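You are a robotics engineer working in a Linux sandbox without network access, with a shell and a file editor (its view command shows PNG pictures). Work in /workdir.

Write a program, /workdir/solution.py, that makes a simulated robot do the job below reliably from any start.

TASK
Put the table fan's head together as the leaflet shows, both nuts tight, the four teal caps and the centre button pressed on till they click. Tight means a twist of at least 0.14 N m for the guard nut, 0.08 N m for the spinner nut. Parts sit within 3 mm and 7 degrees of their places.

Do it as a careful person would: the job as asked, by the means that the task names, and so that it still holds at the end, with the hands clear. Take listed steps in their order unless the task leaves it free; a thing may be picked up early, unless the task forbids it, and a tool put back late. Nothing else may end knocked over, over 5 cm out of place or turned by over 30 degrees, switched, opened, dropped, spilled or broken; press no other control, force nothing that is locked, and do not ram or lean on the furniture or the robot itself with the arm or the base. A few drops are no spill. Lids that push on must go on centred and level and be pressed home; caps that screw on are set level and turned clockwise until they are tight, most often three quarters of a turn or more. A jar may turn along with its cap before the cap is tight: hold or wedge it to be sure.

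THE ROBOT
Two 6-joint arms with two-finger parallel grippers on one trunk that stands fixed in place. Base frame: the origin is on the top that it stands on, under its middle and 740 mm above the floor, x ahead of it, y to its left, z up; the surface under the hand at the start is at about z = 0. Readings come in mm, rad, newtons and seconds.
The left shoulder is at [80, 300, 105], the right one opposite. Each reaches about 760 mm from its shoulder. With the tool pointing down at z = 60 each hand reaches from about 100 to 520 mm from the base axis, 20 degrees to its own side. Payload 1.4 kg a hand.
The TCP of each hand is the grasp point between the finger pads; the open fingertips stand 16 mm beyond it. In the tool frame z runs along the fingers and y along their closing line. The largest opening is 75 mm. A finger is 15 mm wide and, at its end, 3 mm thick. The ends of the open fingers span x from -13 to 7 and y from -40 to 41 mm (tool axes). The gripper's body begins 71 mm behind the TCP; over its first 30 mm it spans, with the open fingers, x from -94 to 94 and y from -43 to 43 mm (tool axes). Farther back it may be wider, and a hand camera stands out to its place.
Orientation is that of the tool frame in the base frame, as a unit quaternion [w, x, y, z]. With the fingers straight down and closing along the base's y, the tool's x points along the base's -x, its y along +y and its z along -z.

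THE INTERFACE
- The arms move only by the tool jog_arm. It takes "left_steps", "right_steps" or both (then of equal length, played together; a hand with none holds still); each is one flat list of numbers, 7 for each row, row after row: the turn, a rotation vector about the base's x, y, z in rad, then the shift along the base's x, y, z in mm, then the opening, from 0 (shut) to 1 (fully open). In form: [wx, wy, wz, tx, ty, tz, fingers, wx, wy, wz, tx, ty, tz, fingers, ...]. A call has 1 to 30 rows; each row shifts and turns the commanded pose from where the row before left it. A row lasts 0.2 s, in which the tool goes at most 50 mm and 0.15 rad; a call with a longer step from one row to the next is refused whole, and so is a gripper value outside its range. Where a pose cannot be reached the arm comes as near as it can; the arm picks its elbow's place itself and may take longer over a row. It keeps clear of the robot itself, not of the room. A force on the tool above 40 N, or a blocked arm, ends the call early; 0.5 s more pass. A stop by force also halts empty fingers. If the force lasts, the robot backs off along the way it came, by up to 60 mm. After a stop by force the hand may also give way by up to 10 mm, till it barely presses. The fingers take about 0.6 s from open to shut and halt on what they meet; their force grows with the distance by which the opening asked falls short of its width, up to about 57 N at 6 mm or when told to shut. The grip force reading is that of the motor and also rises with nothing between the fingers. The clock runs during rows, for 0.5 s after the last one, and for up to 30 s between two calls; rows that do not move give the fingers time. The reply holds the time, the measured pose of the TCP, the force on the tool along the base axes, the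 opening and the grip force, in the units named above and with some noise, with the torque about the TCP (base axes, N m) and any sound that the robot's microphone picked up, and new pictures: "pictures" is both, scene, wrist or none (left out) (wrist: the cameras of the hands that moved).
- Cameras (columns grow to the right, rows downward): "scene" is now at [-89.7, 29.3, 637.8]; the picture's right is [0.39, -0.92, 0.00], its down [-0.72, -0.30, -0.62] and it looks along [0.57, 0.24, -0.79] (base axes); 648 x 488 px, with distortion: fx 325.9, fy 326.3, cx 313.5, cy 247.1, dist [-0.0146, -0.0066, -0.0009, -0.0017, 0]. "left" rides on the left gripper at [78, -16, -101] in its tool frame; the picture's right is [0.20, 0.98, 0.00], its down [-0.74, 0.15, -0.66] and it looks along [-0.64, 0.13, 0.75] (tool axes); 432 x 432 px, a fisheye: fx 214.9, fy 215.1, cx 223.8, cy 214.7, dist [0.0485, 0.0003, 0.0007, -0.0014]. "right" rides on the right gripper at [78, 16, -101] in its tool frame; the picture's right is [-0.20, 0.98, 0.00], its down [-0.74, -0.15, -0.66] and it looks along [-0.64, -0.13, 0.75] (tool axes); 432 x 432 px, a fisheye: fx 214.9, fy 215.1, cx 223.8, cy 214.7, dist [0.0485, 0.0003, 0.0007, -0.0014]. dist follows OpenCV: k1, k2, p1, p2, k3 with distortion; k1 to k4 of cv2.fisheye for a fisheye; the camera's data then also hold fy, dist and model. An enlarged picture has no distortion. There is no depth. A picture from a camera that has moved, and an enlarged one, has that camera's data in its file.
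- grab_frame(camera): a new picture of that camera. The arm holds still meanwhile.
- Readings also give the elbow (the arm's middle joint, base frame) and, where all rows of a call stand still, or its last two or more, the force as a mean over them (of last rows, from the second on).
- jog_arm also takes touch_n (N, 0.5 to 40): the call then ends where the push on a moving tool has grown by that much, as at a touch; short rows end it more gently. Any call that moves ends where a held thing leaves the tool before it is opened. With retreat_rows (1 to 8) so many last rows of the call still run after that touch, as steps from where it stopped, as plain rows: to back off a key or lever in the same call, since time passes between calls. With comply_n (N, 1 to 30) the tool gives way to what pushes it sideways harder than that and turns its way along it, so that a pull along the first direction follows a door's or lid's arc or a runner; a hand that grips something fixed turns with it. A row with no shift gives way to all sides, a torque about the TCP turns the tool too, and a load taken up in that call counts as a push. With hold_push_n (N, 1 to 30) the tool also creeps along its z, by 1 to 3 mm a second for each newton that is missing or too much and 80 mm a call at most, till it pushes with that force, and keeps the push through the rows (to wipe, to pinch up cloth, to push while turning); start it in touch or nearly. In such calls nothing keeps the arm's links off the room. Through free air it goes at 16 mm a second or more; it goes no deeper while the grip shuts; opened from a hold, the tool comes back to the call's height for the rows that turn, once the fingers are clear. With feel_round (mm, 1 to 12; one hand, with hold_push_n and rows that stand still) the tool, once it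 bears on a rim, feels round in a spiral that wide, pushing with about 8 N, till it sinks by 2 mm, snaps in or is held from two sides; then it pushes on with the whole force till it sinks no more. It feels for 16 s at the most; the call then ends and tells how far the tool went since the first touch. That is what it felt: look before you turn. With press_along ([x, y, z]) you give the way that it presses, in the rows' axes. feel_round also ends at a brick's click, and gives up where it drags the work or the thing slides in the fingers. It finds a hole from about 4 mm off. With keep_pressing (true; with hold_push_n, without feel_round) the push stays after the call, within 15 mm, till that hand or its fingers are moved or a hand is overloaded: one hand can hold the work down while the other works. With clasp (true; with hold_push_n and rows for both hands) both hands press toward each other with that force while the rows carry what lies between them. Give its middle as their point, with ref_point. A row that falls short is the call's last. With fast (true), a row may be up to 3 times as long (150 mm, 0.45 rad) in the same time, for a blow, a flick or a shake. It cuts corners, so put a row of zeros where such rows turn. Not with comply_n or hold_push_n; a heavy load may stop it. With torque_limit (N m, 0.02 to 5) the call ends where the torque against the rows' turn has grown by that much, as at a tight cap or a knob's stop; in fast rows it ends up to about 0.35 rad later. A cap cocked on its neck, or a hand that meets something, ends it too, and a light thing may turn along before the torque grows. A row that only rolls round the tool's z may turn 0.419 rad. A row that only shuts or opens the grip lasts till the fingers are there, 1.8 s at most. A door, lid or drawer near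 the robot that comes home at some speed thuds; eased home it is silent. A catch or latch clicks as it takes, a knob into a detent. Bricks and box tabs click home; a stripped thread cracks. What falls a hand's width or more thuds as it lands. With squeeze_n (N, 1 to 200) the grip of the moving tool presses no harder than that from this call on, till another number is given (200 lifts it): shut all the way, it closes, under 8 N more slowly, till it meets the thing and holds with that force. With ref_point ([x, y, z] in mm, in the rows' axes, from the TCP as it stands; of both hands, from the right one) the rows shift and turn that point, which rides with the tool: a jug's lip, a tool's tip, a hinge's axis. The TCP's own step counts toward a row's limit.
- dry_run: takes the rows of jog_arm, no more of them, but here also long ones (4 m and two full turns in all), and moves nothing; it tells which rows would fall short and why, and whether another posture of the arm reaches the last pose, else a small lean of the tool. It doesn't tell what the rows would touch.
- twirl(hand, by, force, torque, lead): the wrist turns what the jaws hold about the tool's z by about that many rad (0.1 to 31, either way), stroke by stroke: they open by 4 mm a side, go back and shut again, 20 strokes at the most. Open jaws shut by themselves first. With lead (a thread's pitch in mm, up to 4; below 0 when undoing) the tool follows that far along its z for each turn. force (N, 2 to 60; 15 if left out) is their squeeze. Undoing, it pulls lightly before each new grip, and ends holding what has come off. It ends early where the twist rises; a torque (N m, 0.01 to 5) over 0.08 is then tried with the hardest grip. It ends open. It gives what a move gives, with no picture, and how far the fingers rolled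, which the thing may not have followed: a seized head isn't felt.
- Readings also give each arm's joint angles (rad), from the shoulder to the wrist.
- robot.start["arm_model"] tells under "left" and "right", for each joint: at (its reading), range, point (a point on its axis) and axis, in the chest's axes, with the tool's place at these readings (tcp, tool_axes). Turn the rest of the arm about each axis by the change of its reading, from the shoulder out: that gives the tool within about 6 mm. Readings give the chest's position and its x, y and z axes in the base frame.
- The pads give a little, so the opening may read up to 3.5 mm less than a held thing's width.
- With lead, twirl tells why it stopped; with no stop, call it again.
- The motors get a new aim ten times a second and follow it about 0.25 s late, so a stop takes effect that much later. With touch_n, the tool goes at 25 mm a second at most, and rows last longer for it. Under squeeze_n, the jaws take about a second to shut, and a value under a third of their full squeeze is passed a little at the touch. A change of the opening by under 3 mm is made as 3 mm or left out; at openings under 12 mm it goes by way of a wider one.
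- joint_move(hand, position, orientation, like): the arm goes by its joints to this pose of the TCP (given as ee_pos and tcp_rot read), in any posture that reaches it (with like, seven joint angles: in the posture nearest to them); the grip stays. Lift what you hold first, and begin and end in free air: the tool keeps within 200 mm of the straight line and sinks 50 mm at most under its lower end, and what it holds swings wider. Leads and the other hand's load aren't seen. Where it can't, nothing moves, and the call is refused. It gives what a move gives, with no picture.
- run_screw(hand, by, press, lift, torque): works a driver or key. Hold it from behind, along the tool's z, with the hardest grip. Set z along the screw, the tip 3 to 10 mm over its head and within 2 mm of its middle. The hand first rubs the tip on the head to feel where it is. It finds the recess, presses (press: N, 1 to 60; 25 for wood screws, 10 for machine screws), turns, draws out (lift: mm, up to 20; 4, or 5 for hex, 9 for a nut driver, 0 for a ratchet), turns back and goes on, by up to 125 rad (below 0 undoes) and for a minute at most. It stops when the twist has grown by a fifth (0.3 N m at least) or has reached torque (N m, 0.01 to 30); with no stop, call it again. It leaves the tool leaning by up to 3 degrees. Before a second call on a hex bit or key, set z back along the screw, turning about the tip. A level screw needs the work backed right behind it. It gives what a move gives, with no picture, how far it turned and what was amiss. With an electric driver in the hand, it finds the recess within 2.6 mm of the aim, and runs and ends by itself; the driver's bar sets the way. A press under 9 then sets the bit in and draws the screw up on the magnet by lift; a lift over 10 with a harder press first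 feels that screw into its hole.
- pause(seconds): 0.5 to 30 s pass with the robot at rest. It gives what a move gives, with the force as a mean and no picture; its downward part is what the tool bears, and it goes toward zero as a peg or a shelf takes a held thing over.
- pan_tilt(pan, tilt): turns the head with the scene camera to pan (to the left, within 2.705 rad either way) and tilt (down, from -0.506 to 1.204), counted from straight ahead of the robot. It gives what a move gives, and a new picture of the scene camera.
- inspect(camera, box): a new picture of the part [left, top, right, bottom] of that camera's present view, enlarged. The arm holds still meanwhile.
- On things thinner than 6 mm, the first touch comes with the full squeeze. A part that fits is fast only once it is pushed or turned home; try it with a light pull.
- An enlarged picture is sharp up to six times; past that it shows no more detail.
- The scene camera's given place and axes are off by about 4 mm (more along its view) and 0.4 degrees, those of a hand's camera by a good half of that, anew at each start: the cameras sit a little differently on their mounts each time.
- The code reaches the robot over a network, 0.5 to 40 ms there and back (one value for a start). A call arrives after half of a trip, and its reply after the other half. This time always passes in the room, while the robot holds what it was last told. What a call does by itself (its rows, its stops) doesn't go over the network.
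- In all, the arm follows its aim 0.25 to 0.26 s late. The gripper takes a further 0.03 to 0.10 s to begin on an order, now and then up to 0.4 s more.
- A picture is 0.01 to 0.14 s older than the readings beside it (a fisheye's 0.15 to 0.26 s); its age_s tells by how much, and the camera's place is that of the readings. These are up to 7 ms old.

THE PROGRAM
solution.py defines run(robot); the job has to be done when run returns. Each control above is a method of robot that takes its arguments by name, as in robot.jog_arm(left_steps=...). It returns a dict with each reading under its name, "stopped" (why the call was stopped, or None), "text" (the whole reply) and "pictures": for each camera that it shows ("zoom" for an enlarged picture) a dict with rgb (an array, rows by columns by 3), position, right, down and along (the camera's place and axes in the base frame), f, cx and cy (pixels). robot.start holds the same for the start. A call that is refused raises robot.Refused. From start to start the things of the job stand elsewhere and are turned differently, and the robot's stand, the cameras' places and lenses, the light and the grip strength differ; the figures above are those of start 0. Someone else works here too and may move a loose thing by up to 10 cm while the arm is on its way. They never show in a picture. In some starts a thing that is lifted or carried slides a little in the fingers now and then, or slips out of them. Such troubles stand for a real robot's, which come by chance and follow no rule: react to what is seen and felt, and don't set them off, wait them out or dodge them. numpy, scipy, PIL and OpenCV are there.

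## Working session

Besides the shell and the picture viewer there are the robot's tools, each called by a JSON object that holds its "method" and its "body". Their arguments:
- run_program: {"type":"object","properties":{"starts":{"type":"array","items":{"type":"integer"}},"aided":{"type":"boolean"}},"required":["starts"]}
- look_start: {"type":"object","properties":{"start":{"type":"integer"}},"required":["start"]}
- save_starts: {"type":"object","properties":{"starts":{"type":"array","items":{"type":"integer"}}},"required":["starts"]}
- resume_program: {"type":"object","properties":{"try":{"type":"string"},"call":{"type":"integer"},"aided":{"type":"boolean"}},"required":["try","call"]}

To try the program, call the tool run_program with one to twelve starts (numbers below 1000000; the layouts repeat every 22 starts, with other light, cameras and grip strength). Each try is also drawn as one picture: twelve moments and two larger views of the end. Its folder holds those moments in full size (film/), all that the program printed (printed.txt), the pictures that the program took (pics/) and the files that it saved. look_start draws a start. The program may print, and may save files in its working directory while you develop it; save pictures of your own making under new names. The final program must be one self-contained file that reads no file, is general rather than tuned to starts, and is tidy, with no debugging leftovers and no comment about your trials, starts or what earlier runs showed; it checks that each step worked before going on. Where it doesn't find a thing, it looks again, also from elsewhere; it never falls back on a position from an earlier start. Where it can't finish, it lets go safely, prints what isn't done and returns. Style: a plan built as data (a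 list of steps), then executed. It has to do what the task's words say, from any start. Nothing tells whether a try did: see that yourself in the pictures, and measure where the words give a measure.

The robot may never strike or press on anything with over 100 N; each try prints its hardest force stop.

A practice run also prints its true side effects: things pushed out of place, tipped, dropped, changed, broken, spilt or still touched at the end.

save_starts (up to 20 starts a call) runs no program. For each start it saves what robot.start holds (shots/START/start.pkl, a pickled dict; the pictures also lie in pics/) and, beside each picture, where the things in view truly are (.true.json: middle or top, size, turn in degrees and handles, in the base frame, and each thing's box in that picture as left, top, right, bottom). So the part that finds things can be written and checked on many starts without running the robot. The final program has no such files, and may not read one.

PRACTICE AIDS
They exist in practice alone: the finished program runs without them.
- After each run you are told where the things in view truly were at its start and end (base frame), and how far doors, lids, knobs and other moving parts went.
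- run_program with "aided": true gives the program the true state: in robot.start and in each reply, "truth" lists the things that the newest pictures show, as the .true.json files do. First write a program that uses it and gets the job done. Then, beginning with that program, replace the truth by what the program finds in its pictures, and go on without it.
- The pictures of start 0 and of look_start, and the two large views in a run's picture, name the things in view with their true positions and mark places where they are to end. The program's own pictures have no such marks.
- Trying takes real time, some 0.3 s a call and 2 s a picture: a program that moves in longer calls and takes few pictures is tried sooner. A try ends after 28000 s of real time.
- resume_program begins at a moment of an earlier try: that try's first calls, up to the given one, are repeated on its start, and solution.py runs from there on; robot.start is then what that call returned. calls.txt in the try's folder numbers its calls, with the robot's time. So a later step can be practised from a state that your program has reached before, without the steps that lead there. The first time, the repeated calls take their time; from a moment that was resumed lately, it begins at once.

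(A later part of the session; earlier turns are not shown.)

{"method": "run_program", "body": {"starts": [66,67,68,69,71,72,74,77,79,81,83,85]}}

```text
start 66: the program ran to its end; ended at 1485 s after 1056 calls; force stops 0; side effects: none; picture: runs/051_start66/film.png
truly, at the start (base frame, mm): rear guard middle [775.0, 83.0, 35.0], turned -180.0 degrees; shaft spacer middle [535.0, 260.0, 24.0], turned -180.0 degrees; fan propeller middle [642.0, 231.0, 21.0], turned 180.0 degrees; front guard middle [221.0, 73.0, 32.0], turned 77.0 degrees; guard nut middle [490.0, 205.0, 17.0], turned 180.0 degrees; spinner nut middle [357.0, 158.0, 20.0], turned -179.0 degrees; guard cap middle [386.0, 199.0, 18.0], turned -38.0 degrees; guard cap middle [357.0, 261.0, 18.0], turned -67.0 degrees; guard cap middle [420.0, 123.0, 18.0], turned 45.0 degrees; guard cap middle [345.0, 224.0, 18.0], turned 142.0 degrees; centre button middle [228.0, 245.0, 18.0], turned 93.0 degrees; fan head leaflet middle [500.0, -171.0, 133.0], turned 177.0 degrees; fan job board middle [510.0, 145.0, 21.0], turned 180.0 degrees; fan housing middle [510.0, 100.0, 69.0], turned 180.0 degrees; stabiliser job board middle [510.0, -63.0, -173.0], turned 180.0 degrees
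truly, at the end (base frame, mm): rear guard middle [510.0, 100.0, 97.0], turned -178.0 degrees; fan propeller middle [508.0, 105.0, 108.0], turned 165.0 degrees; front guard middle [510.0, 100.0, 128.0], turned 92.0 degrees; guard nut middle [510.0, 100.0, 82.0], turned 91.0 degrees; spinner nut middle [510.0, 100.0, 127.0], turned -130.0 degrees; guard cap middle [444.0, 162.0, 117.0], turned -64.0 degrees; guard cap middle [572.0, 166.0, 117.0], turned -83.0 degrees; guard cap middle [577.0, 38.0, 117.0], turned 87.0 degrees; guard cap middle [448.0, 33.0, 117.0], turned 151.0 degrees; centre button middle [510.0, 100.0, 150.0], turned 69.0 degrees; fan head leaflet middle [500.0, -171.0, 133.0], turned 177.0 degrees; fan job board middle [510.0, 145.0, 21.0], turned 180.0 degrees; fan housing middle [510.0, 100.0, 69.0], turned -180.0 degrees; stabiliser job board middle [510.0, -63.0, -173.0], turned 180.0 degrees
[88] start the guard nut: dropped on purpose
[129] put the spacer on: dropped on purpose
[173] start the spinner nut: dropped on purpose
[221] press cap 1 on: dropped on purpose
[280] press the centre button on: dropped on purpose
[311] The fan's head is put together.

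start 67: the program ran to its end; ended at 1137 s after 781 calls; force stops 0; side effects: none; picture: runs/051_start67/film.png
truly, at the start (base frame, mm): rear guard middle [775.0, 83.0, 35.0], turned 180.0 degrees; shaft spacer middle [535.0, 260.0, 24.0], turned -180.0 degrees; fan propeller middle [642.0, 231.0, 21.0], turned 180.0 degrees; front guard middle [169.0, 112.0, 32.0], turned -5.0 degrees; guard nut middle [522.0, 202.0, 17.0], turned 27.0 degrees; spinner nut middle [305.0, 200.0, 20.0], turned -125.0 degrees; guard cap middle [470.0, 265.0, 18.0], turned 180.0 degrees; guard cap middle [414.0, 138.0, 18.0], turned 44.0 degrees; guard cap middle [371.0, 122.0, 18.0], turned -102.0 degrees; guard cap middle [303.0, 265.0, 18.0], turned 44.0 degrees; centre button middle [227.0, 258.0, 18.0], turned -55.0 degrees; fan head leaflet middle [467.0, -166.0, 133.0], turned 178.0 degrees; fan job board middle [510.0, 145.0, 21.0], turned 180.0 degrees; fan housing middle [510.0, 100.0, 69.0], turned 180.0 degrees
truly, at the end (base frame, mm): rear guard middle [509.0, 100.0, 97.0], turned 179.0 degrees; fan propeller middle [508.0, 105.0, 108.0], turned 163.0 degrees; front guard middle [509.0, 100.0, 128.0], turned -1.0 degrees; guard nut middle [510.0, 100.0, 82.0], turned -46.0 degrees; spinner nut middle [510.0, 100.0, 127.0], turned -84.0 degrees; guard cap middle [470.0, 265.0, 18.0], turned 180.0 degrees; guard cap middle [376.0, 178.0, 18.0], turned 49.0 degrees; guard cap middle [573.0, 34.0, 118.0], turned -65.0 degrees; guard cap middle [303.0, 265.0, 18.0], turned 44.0 degrees; centre button middle [227.0, 258.0, 18.0], turned -55.0 degrees; fan head leaflet middle [467.0, -166.0, 133.0], turned 178.0 degrees; fan job board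 middle [510.0, 145.0, 21.0], turned 180.0 degrees; fan housing middle [510.0, 100.0, 69.0], turned 179.0 degrees
[83] start the guard nut: the arm was stopped: stopped in row 5 (left hand): the held thing left the tool
[118] put the spacer on: dropped on purpose
[219] press cap 1 on: the cap does not click
[222] press cap 1 on: no way to turn the cap over
[222] press cap 1 on: no way to turn the cap over
[222] press cap 1 on: no way to turn the cap over
[222] press cap 1 on: no way to turn the cap over
[222] press cap 1 on: no way to turn the cap over
[223] Not done: press cap 1 on; press cap 2 on; press cap 3 on; press cap 4 on; press the centre button on

start 68: the program ran to its end; ended at 1396 s after 974 calls; force stops 0; side effects: none; picture: runs/051_start68/film.png
truly, at the start (base frame, mm): rear guard middle [775.0, 83.0, 35.0], turned 180.0 degrees; shaft spacer middle [535.0, 260.0, 24.0], turned -180.0 degrees; fan propeller middle [641.0, 278.0, 21.0], turned 159.0 degrees; front guard middle [260.0, 83.0, 32.0], turned 180.0 degrees; guard nut middle [476.0, 197.0, 17.0], turned 100.0 degrees; spinner nut middle [403.0, 124.0, 20.0], turned 87.0 degrees; guard cap middle [323.0, 265.0, 18.0], turned -54.0 degrees; guard cap middle [473.0, 275.0, 18.0], turned 95.0 degrees; guard cap middle [356.0, 242.0, 18.0], turned 107.0 degrees; guard cap middle [316.0, 203.0, 18.0], turned -9.0 degrees; centre button middle [234.0, 271.0, 18.0], turned 124.0 degrees; fan head leaflet middle [440.0, -160.0, 133.0], turned -174.0 degrees; fan job board middle [510.0, 145.0, 21.0], turned 180.0 degrees; fan housing middle [510.0, 100.0, 69.0], turned 180.0 degrees
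truly, at the end (base frame, mm): rear guard middle [510.0, 100.0, 97.0], turned -178.0 degrees; fan propeller middle [511.0, 105.0, 108.0], turned 134.0 degrees; front guard middle [510.0, 99.0, 128.0], turned -178.0 degrees; guard nut middle [510.0, 100.0, 82.0], turned 4.0 degrees; spinner nut middle [510.0, 100.0, 127.0], turned 136.0 degrees; guard cap middle [577.0, 38.0, 117.0], turned 54.0 degrees; guard cap middle [443.0, 161.0, 117.0], turned 65.0 degrees; guard cap middle [572.0, 167.0, 117.0], turned 83.0 degrees; guard cap middle [449.0, 33.0, 117.0], turned -68.0 degrees; centre button middle [510.0, 99.0, 150.0], turned 79.0 degrees; fan head leaflet middle [440.0, -160.0, 133.0], turned -174.0 degrees; fan job board middle [510.0, 145.0, 21.0], turned 180.0 degrees; fan housing middle [510.0, 100.0, 69.0], turned -179.0 degrees
[92] start the guard nut: dropped on purpose
[200] press cap 1 on: dropped on purpose
[263] press the centre button on: dropped on purpose
[280] The fan's head is put together.

start 69: the program ran to its end; ended at 1248 s after 856 calls; force stops 0; side effects: none; picture: runs/051_start69/film.png
truly, at the start (base frame, mm): rear guard middle [775.0, 83.0, 35.0], turned -180.0 degrees; shaft spacer middle [535.0, 260.0, 24.0], turned -180.0 degrees; fan propeller middle [705.0, 248.0, 21.0], turned 97.0 degrees; front guard middle [260.0, 83.0, 32.0], turned 180.0 degrees; guard nut middle [490.0, 205.0, 17.0], turned 180.0 degrees; spinner nut middle [380.0, 224.0, 20.0], turned -39.0 degrees; guard cap middle [410.0, 266.0, 18.0], turned 156.0 degrees; guard cap middle [499.0, 266.0, 18.0], turned -74.0 degrees; guard cap middle [422.0, 215.0, 18.0], turned 1.0 degrees; guard cap middle [448.0, 269.0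, 18.0], turned -170.0 degrees; centre button middle [281.0, 213.0, 18.0], turned -64.0 degrees; fan head leaflet middle [446.0, -151.0, 133.0], turned 177.0 degrees; fan job board middle [510.0, 145.0, 21.0], turned -180.0 degrees; fan housing middle [510.0, 100.0, 69.0], turned -180.0 degrees
truly, at the end (base frame, mm): rear guard middle [510.0, 100.0, 97.0], turned -178.0 degrees; fan propeller middle [515.0, 102.0, 108.0], turned 80.0 degrees; front guard middle [510.0, 100.0, 128.0], turned -178.0 degrees; guard nut middle [510.0, 100.0, 82.0], turned 95.0 degrees; spinner nut middle [510.0, 100.0, 127.0], turned -3.0 degrees; guard cap middle [577.0, 38.0, 117.0], turned 161.0 degrees; guard cap middle [448.0, 33.0, 117.0], turned -97.0 degrees; guard cap middle [444.0, 162.0, 117.0], turned -12.0 degrees; guard cap middle [572.0, 166.0, 117.0], turned 174.0 degrees; centre button middle [510.0, 100.0, 150.0], turned -65.0 degrees; fan head leaflet middle [446.0, -151.0, 133.0], turned 177.0 degrees; fan job board middle [510.0, 145.0, 21.0], turned 180.0 degrees; fan housing middle [510.0, 100.0, 69.0], turned -180.0 degrees
[133] start the spinner nut: dropped on purpose
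[223] press the centre button on: dropped on purpose
[242] The fan's head is put together.

start 71: the program ran to its end; ended at 1381 s after 957 calls; force stops 0; side effects: none; picture: runs/051_start71/film.png
truly, at the start (base frame, mm): rear guard middle [712.0, 89.0, 35.0], turned 179.0 degrees; shaft spacer middle [535.0, 260.0, 24.0], turned -180.0 degrees; fan propeller middle [695.0, 271.0, 21.0], turned -173.0 degrees; front guard middle [260.0, 83.0, 32.0], turned 180.0 degrees; guard nut middle [480.0, 187.0, 17.0], turned 0.0 degrees; spinner nut middle [298.0, 217.0, 20.0], turned -146.0 degrees; guard cap middle [372.0, 121.0, 18.0], turned -14.0 degrees; guard cap middle [346.0, 200.0, 18.0], turned -147.0 degrees; guard cap middle [340.0, 252.0, 18.0], turned -87.0 degrees; guard cap middle [410.0, 120.0, 18.0], turned -166.0 degrees; fan job board middle [510.0, 145.0, 21.0], turned -180.0 degrees; fan head leaflet middle [556.0, -154.0, 133.0], turned 178.0 degrees; fan housing middle [510.0, 100.0, 69.0], turned -180.0 degrees; stabiliser job board middle [510.0, -63.0, -173.0], turned 180.0 degrees
truly, at the end (base frame, mm): rear guard middle [510.0, 100.0, 97.0], turned -178.0 degrees; fan propeller middle [508.0, 105.0, 108.0], turned 170.0 degrees; front guard middle [510.0, 100.0, 128.0], turned -178.0 degrees; guard nut middle [510.0, 100.0, 82.0], turned 42.0 degrees; spinner nut middle [510.0, 100.0, 127.0], turned -117.0 degrees; guard cap middle [572.0, 166.0, 117.0], turned -5.0 degrees; guard cap middle [448.0, 33.0, 117.0], turned 153.0 degrees; guard cap middle [577.0, 38.0, 117.0], turned -6.0 degrees; guard cap middle [444.0, 162.0, 117.0], turned 179.0 degrees; centre button middle [510.0, 100.0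, 150.0], turned 125.0 degrees; fan head leaflet middle [556.0, -154.0, 133.0], turned 178.0 degrees; fan job board middle [510.0, 145.0, 21.0], turned 180.0 degrees; fan housing middle [510.0, 100.0, 69.0], turned 180.0 degrees; stabiliser job board middle [510.0, -63.0, -173.0], turned 180.0 degrees
[58] clear the way for the guards: the arm was stopped: stopped in row 7 (left hand): the held thing left the tool
[100] start the guard nut: dropped on purpose
[211] press cap 1 on: dropped on purpose
[270] press the centre button on: dropped on purpose
[285] The fan's head is put together.

start 72: the program ran to its end; ended at 616 s after 445 calls; force stops 0; side effects: none; picture: runs/051_start72/film.png
truly, at the start (base frame, mm): rear guard middle [775.0, 83.0, 35.0], turned 180.0 degrees; shaft spacer middle [535.0, 260.0, 24.0], turned -180.0 degrees; fan propeller middle [749.0, 266.0, 21.0], turned 60.0 degrees; front guard middle [169.0, 121.0, 32.0], turned 90.0 degrees; guard nut middle [514.0, 201.0, 17.0], turned 144.0 degrees; spinner nut middle [365.0, 194.0, 20.0], turned 163.0 degrees; guard cap middle [308.0, 152.0, 18.0], turned 106.0 degrees; guard cap middle [357.0, 124.0, 18.0], turned 21.0 degrees; guard cap middle [297.0, 255.0, 18.0], turned -133.0 degrees; guard cap middle [340.0, 265.0, 18.0], turned 111.0 degrees; centre button middle [230.0, 237.0, 18.0], turned 171.0 degrees; fan head leaflet middle [464.0, -172.0, 133.0], turned -177.0 degrees; fan job board middle [510.0, 145.0, 21.0], turned -180.0 degrees; fan housing middle [510.0, 100.0, 69.0], turned -180.0 degrees
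truly, at the end (base frame, mm): rear guard middle [510.0, 100.0, 97.0], turned -180.0 degrees; shaft spacer middle [510.0, 100.0, 93.0], turned 162.0 degrees; fan propeller middle [749.0, 266.0, 21.0], turned 60.0 degrees; front guard middle [169.0, 121.0, 32.0], turned 90.0 degrees; guard nut middle [510.0, 100.0, 82.0], turned 49.0 degrees; spinner nut middle [365.0, 194.0, 20.0], turned 163.0 degrees; guard cap middle [308.0, 152.0, 18.0], turned 106.0 degrees; guard cap middle [357.0, 124.0, 18.0], turned 21.0 degrees; guard cap middle [297.0, 255.0, 18.0], turned -133.0 degrees; guard cap middle [340.0, 265.0, 18.0], turned 111.0 degrees; centre button middle [230.0, 237.0, 18.0], turned 171.0 degrees; fan head leaflet middle [464.0, -172.0, 133.0], turned -177.0 degrees; fan job board middle [510.0, 145.0, 21.0], turned 180.0 degrees; fan housing middle [510.0, 100.0, 69.0], turned 179.0 degrees
[90] start the guard nut: dropped on purpose
[139] put the propeller on: no room on the board for the propeller
[139] put the propeller on: no room on the board for the propeller
[139] put the propeller on: no room on the board for the propeller
[139] put the propeller on: no room on the board for the propeller
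[139] put the propeller on: no room on the board for the propeller
[139] put the propeller on: no room on the board for the propeller
[140] Not done: put the propeller on; start the spinner nut; tighten the spinner nut; put the front guard on; press cap 1 on; press cap 2 on; press cap 3 on; press cap 4 on; press the centre button on

start 74: the program ran to its end; ended at 1348 s after 935 calls; force stops 0; side effects: none; picture: runs/051_start74/film.png
truly, at the start (base frame, mm): rear guard middle [677.0, 70.0, 35.0], turned 79.0 degrees; shaft spacer middle [535.0, 260.0, 24.0], turned -180.0 degrees; fan propeller middle [638.0, 264.0, 21.0], turned -109.0 degrees; front guard middle [260.0, 83.0, 32.0], turned -180.0 degrees; guard nut middle [490.0, 205.0, 17.0], turned -180.0 degrees; spinner nut middle [440.0, 175.0, 20.0], turned 179.0 degrees; guard cap middle [294.0, 262.0, 18.0], turned 111.0 degrees; guard cap middle [405.0, 250.0, 18.0], turned 29.0 degrees; guard cap middle [341.0, 211.0, 18.0], turned 100.0 degrees; guard cap middle [377.0, 200.0, 18.0], turned 31.0 degrees; centre button middle [228.0, 256.0, 18.0], turned -70.0 degrees; fan head leaflet middle [480.0, -165.0, 133.0], turned 180.0 degrees; fan job board middle [510.0, 145.0, 21.0], turned -180.0 degrees; fan housing middle [510.0, 100.0, 69.0], turned -180.0 degrees
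truly, at the end (base frame, mm): rear guard middle [510.0, 100.0, 97.0], turned 92.0 degrees; shaft spacer middle [510.0, 100.0, 93.0], turned -163.0 degrees; fan propeller middle [505.0, 100.0, 108.0], turned -128.0 degrees; front guard middle [510.0, 100.0, 128.0], turned -178.0 degrees; guard nut middle [510.0, 100.0, 82.0], turned 84.0 degrees; spinner nut middle [510.0, 100.0, 127.0], turned -143.0 degrees; guard cap middle [444.0, 162.0, 117.0], turned 78.0 degrees; guard cap middle [576.0, 38.0, 117.0], turned 100.0 degrees; guard cap middle [448.0, 33.0, 117.0], turned 90.0 degrees; guard cap middle [572.0, 166.0, 117.0], turned 17.0 degrees; centre button middle [510.0, 100.0, 150.0], turned -108.0 degrees; fan head leaflet middle [480.0, -165.0, 133.0], turned 180.0 degrees; fan job board middle [510.0, 145.0, 21.0], turned 180.0 degrees; fan housing middle [510.0, 100.0, 69.0], turned 180.0 degrees
[86] start the guard nut: dropped on purpose
[147] start the spinner nut: dropped on purpose
[191] press cap 1 on: dropped on purpose
[250] press the centre button on: dropped on purpose
[265] The fan's head is put together.

start 77: the program ran to its end; ended at 1374 s after 965 calls; force stops 0; side effects: none; picture: runs/051_start77/film.png
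truly, at the start (base frame, mm): rear guard middle [775.0, 83.0, 35.0], turned 180.0 degrees; shaft spacer middle [535.0, 260.0, 24.0], turned -180.0 degrees; fan propeller middle [648.0, 269.0, 21.0], turned -46.0 degrees; front guard middle [192.0, 114.0, 32.0], turned -98.0 degrees; guard nut middle [490.0, 205.0, 17.0], turned 180.0 degrees; spinner nut middle [395.0, 148.0, 20.0], turned 75.0 degrees; guard cap middle [349.0, 181.0, 18.0], turned -100.0 degrees; guard cap middle [377.0, 246.0, 18.0], turned 19.0 degrees; guard cap middle [411.0, 98.0, 18.0], turned -95.0 degrees; guard cap middle [303.0, 246.0, 18.0], turned -177.0 degrees; centre button middle [246.0, 303.0, 18.0], turned -172.0 degrees; fan head leaflet middle [474.0, -178.0, 133.0], turned 176.0 degrees; fan job board middle [510.0, 145.0, 21.0], turned -180.0 degrees; fan housing middle [510.0, 100.0, 69.0], turned -180.0 degrees; stabiliser chassis middle [510.0, -75.0, -148.0], turned -180.0 degrees; stabiliser job board middle [510.0, -63.0, -173.0], turned 180.0 degrees
truly, at the end (base frame, mm): rear guard middle [510.0, 99.0, 97.0], turned -179.0 degrees; fan propeller middle [508.0, 95.0, 108.0], turned -67.0 degrees; front guard middle [510.0, 100.0, 128.0], turned -89.0 degrees; guard nut middle [510.0, 99.0, 82.0], turned 100.0 degrees; spinner nut middle [510.0, 99.0, 127.0], turned 107.0 degrees; guard cap middle [576.0, 36.0, 117.0], turned -58.0 degrees; guard cap middle [573.0, 165.0, 117.0], turned 9.0 degrees; guard cap middle [447.0, 34.0, 117.0], turned -140.0 degrees; guard cap middle [445.0, 163.0, 117.0], turned 138.0 degrees; centre button middle [510.0, 100.0, 150.0], turned -152.0 degrees; fan head leaflet middle [474.0, -178.0, 133.0], turned 176.0 degrees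; fan job board middle [510.0, 145.0, 21.0], turned 180.0 degrees; fan housing middle [510.0, 99.0, 69.0], turned 179.0 degrees; stabiliser chassis middle [510.0, -75.0, -148.0], turned -180.0 degrees; stabiliser job board middle [510.0, -63.0, -173.0], turned 180.0 degrees
[95] start the guard nut: dropped on purpose
[132] put the spacer on: dropped on purpose
[214] press cap 1 on: dropped on purpose
[283] The fan's head is put together.

start 79: the program ran to its end; ended at 289 s after 245 calls; force stops 0; side effects: none; picture: runs/051_start79/film.png
truly, at the start (base frame, mm): rear guard middle [775.0, 83.0, 35.0], turned -180.0 degrees; shaft spacer middle [535.0, 260.0, 24.0], turned -180.0 degrees; fan propeller middle [690.0, 264.0, 21.0], turned 69.0 degrees; front guard middle [206.0, 107.0, 32.0], turned 10.0 degrees; guard nut middle [490.0, 205.0, 17.0], turned -180.0 degrees; spinner nut middle [412.0, 105.0, 20.0], turned 128.0 degrees; guard cap middle [346.0, 128.0, 18.0], turned 123.0 degrees; guard cap middle [356.0, 231.0, 18.0], turned -31.0 degrees; guard cap middle [416.0, 161.0, 18.0], turned 77.0 degrees; guard cap middle [424.0, 265.0, 18.0], turned 7.0 degrees; centre button middle [206.0, 321.0, 13.0], turned 158.0 degrees; fan job board middle [510.0, 145.0, 21.0], turned -180.0 degrees; fan housing middle [510.0, 100.0, 69.0], turned -180.0 degrees; fan head leaflet middle [584.0, -146.0, 133.0], turned -179.0 degrees; stabiliser job board middle [510.0, -63.0, -173.0], turned 180.0 degrees
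truly, at the end (base frame, mm): rear guard middle [510.0, 100.0, 97.0], turned 179.0 degrees; fan propeller middle [690.0, 264.0, 21.0], turned 69.0 degrees; front guard middle [206.0, 107.0, 32.0], turned 10.0 degrees; guard nut middle [485.0, 174.0, 17.0], turned -173.0 degrees; spinner nut middle [353.0, 72.0, 20.0], turned 97.0 degrees; guard cap middle [346.0, 128.0, 18.0], turned 123.0 degrees; guard cap middle [356.0, 231.0, 18.0], turned -31.0 degrees; guard cap middle [416.0, 161.0, 18.0], turned 77.0 degrees; centre button middle [206.0, 321.0, 13.0], turned 157.0 degrees; fan head leaflet middle [584.0, -146.0, 133.0], turned -179.0 degrees; fan job board middle [510.0, 145.0, 21.0], turned -180.0 degrees; fan housing middle [510.0, 100.0, 69.0], turned -179.0 degrees; stabiliser job board middle [510.0, -63.0, -173.0], turned 180.0 degrees
[106] start the guard nut: no room on the board for the guard nut
[106] start the guard nut: no room on the board for the guard nut
[106] start the guard nut: no room on the board for the guard nut
[106] start the guard nut: no room on the board for the guard nut
[106] start the guard nut: no room on the board for the guard nut
[106] start the guard nut: no room on the board for the guard nut
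[107] Not done: start the guard nut; tighten the guard nut; put the spacer on; put the propeller on; start the spinner nut; tighten the spinner nut; put the front guard on; press cap 1 on; press cap 2 on; press cap 3 on; press cap 4 on; press the centre button on

start 81: the program ran to its end; ended at 550 s after 407 calls; force stops 0; side effects: none; picture: runs/051_start81/film.png
truly, at the start (base frame, mm): rear guard middle [775.0, 83.0, 35.0], turned 180.0 degrees; shaft spacer middle [535.0, 260.0, 24.0], turned -180.0 degrees; fan propeller middle [663.0, 278.0, 21.0], turned 108.0 degrees; front guard middle [205.0, 77.0, 32.0], turned -176.0 degrees; guard nut middle [490.0, 205.0, 17.0], turned 180.0 degrees; spinner nut middle [376.0, 202.0, 20.0], turned -164.0 degrees; guard cap middle [334.0, 205.0, 18.0], turned -54.0 degrees; guard cap middle [302.0, 197.0, 18.0], turned -75.0 degrees; guard cap middle [322.0, 261.0, 18.0], turned 15.0 degrees; guard cap middle [427.0, 270.0, 18.0], turned -34.0 degrees; fan head leaflet middle [505.0, -176.0, 133.0], turned -179.0 degrees; fan job board middle [510.0, 145.0, 21.0], turned -180.0 degrees; fan housing middle [510.0, 100.0, 69.0], turned -180.0 degrees; stabiliser job board middle [510.0, -63.0, -173.0], turned 180.0 degrees
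truly, at the end (base frame, mm): rear guard middle [510.0, 100.0, 97.0], turned -180.0 degrees; shaft spacer middle [509.0, 232.0, 18.0], turned 120.0 degrees; fan propeller middle [663.0, 278.0, 21.0], turned 108.0 degrees; front guard middle [205.0, 77.0, 32.0], turned -176.0 degrees; guard nut middle [510.0, 100.0, 82.0], turned 89.0 degrees; spinner nut middle [376.0, 202.0, 20.0], turned -164.0 degrees; guard cap middle [334.0, 205.0, 18.0], turned -54.0 degrees; guard cap middle [302.0, 197.0, 18.0], turned -75.0 degrees; guard cap middle [322.0, 261.0, 18.0], turned 15.0 degrees; centre button middle [184.0, 254.0, 18.0], turned 135.0 degrees; fan head leaflet middle [505.0, -176.0, 133.0], turned -179.0 degrees; fan job board middle [510.0, 145.0, 21.0], turned 180.0 degrees; fan housing middle [510.0, 100.0, 69.0], turned 179.0 degrees; stabiliser job board middle [510.0, -63.0, -173.0], turned 180.0 degrees
[82] start the guard nut: dropped on purpose
[117] put the spacer on: dropped on purpose
[125] put the spacer on: no way to turn the spacer over
[125] put the spacer on: no way to turn the spacer over
[125] put the spacer on: no way to turn the spacer over
[125] put the spacer on: no way to turn the spacer over
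[125] put the spacer on: no way to turn the spacer over
[126] Not done: put the spacer on; put the propeller on; start the spinner nut; tighten the spinner nut; put the front guard on; press cap 1 on; press cap 2 on; press cap 3 on; press cap 4 on; press the centre button on

start 83: the program ran to its end; ended at 1347 s after 933 calls; force stops 0; side effects: none; picture: runs/051_start83/film.png
truly, at the start (base frame, mm): rear guard middle [775.0, 83.0, 35.0], turned -180.0 degrees; shaft spacer middle [535.0, 260.0, 24.0], turned -180.0 degrees; fan propeller middle [642.0, 231.0, 21.0], turned 180.0 degrees; front guard middle [260.0, 83.0, 32.0], turned 180.0 degrees; guard nut middle [537.0, 187.0, 17.0], turned 147.0 degrees; spinner nut middle [398.0, 246.0, 20.0], turned -119.0 degrees; guard cap middle [365.0, 123.0, 18.0], turned -166.0 degrees; guard cap middle [409.0, 169.0, 18.0], turned -158.0 degrees; guard cap middle [346.0, 192.0, 18.0], turned -31.0 degrees; guard cap middle [309.0, 239.0, 18.0], turned 151.0 degrees; centre button middle [192.0, 208.0, 18.0], turned 130.0 degrees; fan head leaflet middle [529.0, -183.0, 133.0], turned 178.0 degrees; fan job board middle [510.0, 145.0, 21.0], turned 180.0 degrees; fan housing middle [510.0, 100.0, 69.0], turned 180.0 degrees
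truly, at the end (base frame, mm): rear guard middle [510.0, 100.0, 97.0], turned -178.0 degrees; fan propeller middle [508.0, 104.0, 108.0], turned 165.0 degrees; front guard middle [510.0, 99.0, 128.0], turned -178.0 degrees; guard nut middle [510.0, 100.0, 82.0], turned 120.0 degrees; spinner nut middle [510.0, 100.0, 127.0], turned -88.0 degrees; guard cap middle [573.0, 166.0, 117.0], turned -160.0 degrees; guard cap middle [577.0, 38.0, 117.0], turned -66.0 degrees; guard cap middle [444.0, 162.0, 117.0], turned -52.0 degrees; guard cap middle [448.0, 33.0, 117.0], turned 86.0 degrees; centre button middle [510.0, 99.0, 150.0], turned -158.0 degrees; fan head leaflet middle [529.0, -183.0, 133.0], turned 178.0 degrees; fan job board middle [510.0, 145.0, 21.0], turned 180.0 degrees; fan housing middle [510.0, 100.0, 69.0], turned 180.0 degrees
[80] start the guard nut: dropped on purpose
[113] put the spacer on: dropped on purpose
[157] start the spinner nut: dropped on purpose
[201] press cap 1 on: dropped on purpose
[271] The fan's head is put together.

start 85: the program ran to its end; ended at 1455 s after 1000 calls; force stops 0; side effects: none; picture: runs/051_start85/film.png
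truly, at the start (base frame, mm): rear guard middle [775.0, 83.0, 35.0], turned 180.0 degrees; shaft spacer middle [535.0, 260.0, 24.0], turned -180.0 degrees; fan propeller middle [651.0, 251.0, 21.0], turned -86.0 degrees; front guard middle [260.0, 83.0, 32.0], turned 180.0 degrees; guard nut middle [460.0, 219.0, 17.0], turned 80.0 degrees; spinner nut middle [633.0, 106.0, 20.0], turned -104.0 degrees; guard cap middle [373.0, 148.0, 18.0], turned -161.0 degrees; guard cap middle [408.0, 136.0, 18.0], turned 118.0 degrees; guard cap middle [374.0, 111.0, 18.0], turned -93.0 degrees; guard cap middle [400.0, 184.0, 18.0], turned -99.0 degrees; centre button middle [239.0, 305.0, 18.0], turned 162.0 degrees; fan head leaflet middle [472.0, -177.0, 133.0], turned 176.0 degrees; fan job board middle [510.0, 145.0, 21.0], turned -180.0 degrees; fan housing middle [510.0, 100.0, 69.0], turned -180.0 degrees
truly, at the end (base frame, mm): rear guard middle [510.0, 100.0, 97.0], turned -179.0 degrees; fan propeller middle [507.0, 104.0, 108.0], turned -177.0 degrees; front guard middle [510.0, 100.0, 128.0], turned -179.0 degrees; guard nut middle [510.0, 100.0, 82.0], turned 73.0 degrees; spinner nut middle [510.0, 100.0, 127.0], turned 4.0 degrees; guard cap middle [576.0, 37.0, 117.0], turned -127.0 degrees; guard cap middle [447.0, 34.0, 117.0], turned 55.0 degrees; guard cap middle [444.0, 163.0, 117.0], turned -119.0 degrees; guard cap middle [573.0, 166.0, 117.0], turned -98.0 degrees; centre button middle [510.0, 100.0, 150.0], turned 78.0 degrees; fan head leaflet middle [472.0, -177.0, 133.0], turned 176.0 degrees; fan job board middle [510.0, 145.0, 21.0], turned 180.0 degrees; fan housing middle [510.0, 100.0, 69.0], turned 180.0 degrees
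[91] start the guard nut: dropped on purpose
[130] put the spacer on: dropped on purpose
[270] press the centre button on: dropped on purpose
[291] The fan's head is put together.
```

```bash
cd /workdir; ls dev; wc -l dev/*.py; ls runs | tail -15
```

```text
a_geom.py
b_mesh.py
base.py
c_view.py
cal1.py
cal2.py
cal3.py
d_parts.py
dv.py
e1.py
e2.py
e3.py
e4.py
e_arm.py
ed.py
f1.py
f2.py
f3.py
f4.py
f5.py
f6.py
f7.py
f8.py
f9.py
f_hand.py
full.py
g_room.py
g_spot.py
h_bench.py
h_find.py
i_grip.py
j_fit.py
kin.py
last.sh
lay.py
mk.sh
mont.py
n_plan.py
old032
old038
old046
old047
old048
p1.py
p2.py
reach.py
reach2.py
t1.py
t10.py
t11.py
t12.py
t2.py
t3.py
t4.py
t5.py
t6.py
t7.py
t8.py
t9.py
tools.py
u1.py
u10.py
u2.py
u3.py
u4.py
u5.py
u6.py
u7.py
u8.py
u9.py
v1.py
v2.py
v3.py
v4.py
v5.py
v6.py
v7.py
v8.py
v9.py
x1.py
x2.py
x3.py
x4.py
x5.py
x6.py
x7.py
x8.py
x_debug.py
    99 dev/a_geom.py
    87 dev/b_mesh.py
    98 dev/base.py
   236 dev/c_view.py
    43 dev/cal1.py
    29 dev/cal2.py
     4 dev/cal3.py
   111 dev/d_parts.py
    16 dev/dv.py
    27 dev/e1.py
    19 dev/e2.py
    30 dev/e3.py
    15 dev/e4.py
   133 dev/e_arm.py
     4 dev/ed.py
    18 dev/f1.py
    41 dev/f2.py
    45 dev/f3.py
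    30 dev/f4.py
    13 dev/f5.py
    20 dev/f6.py
    22 dev/f7.py
    42 dev/f8.py
    16 dev/f9.py
   180 dev/f_hand.py
    15 dev/full.py
   119 dev/g_room.py
    98 dev/g_spot.py
   204 dev/h_bench.py
   141 dev/h_find.py
   329 dev/i_grip.py
   295 dev/j_fit.py
    40 dev/kin.py
    22 dev/lay.py
    11 dev/mont.py
    64 dev/n_plan.py
    65 dev/p1.py
    10 dev/p2.py
    18 dev/reach.py
    12 dev/reach2.py
    17 dev/t1.py
    12 dev/t10.py
    17 dev/t11.py
     7 dev/t12.py
     9 dev/t2.py
    22 dev/t3.py
    19 dev/t4.py
    24 dev/t5.py
    20 dev/t6.py
    25 dev/t7.py
    22 dev/t8.py
    31 dev/t9.py
    55 dev/tools.py
     6 dev/u1.py
     6 dev/u10.py
    22 dev/u2.py
    10 dev/u3.py
    16 dev/u4.py
    42 dev/u5.py
    13 dev/u6.py
    18 dev/u7.py
     9 dev/u8.py
    18 dev/u9.py
    17 dev/v1.py
    14 dev/v2.py
    18 dev/v3.py
    12 dev/v4.py
     9 dev/v5.py
    14 dev/v6.py
     7 dev/v7.py
    12 dev/v8.py
    15 dev/v9.py
    21 dev/x1.py
    18 dev/x2.py
    21 dev/x3.py
    13 dev/x4.py
    17 dev/x5.py
     9 dev/x6.py
    46 dev/x7.py
    16 dev/x8.py
    66 dev/x_debug.py
  3606 total
050_start47
050_start53
050_start55
051_start66
051_start67
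051_start68
051_start69
051_start71
051_start72
051_start74
051_start77
051_start79
051_start81
051_start83
051_start85
```

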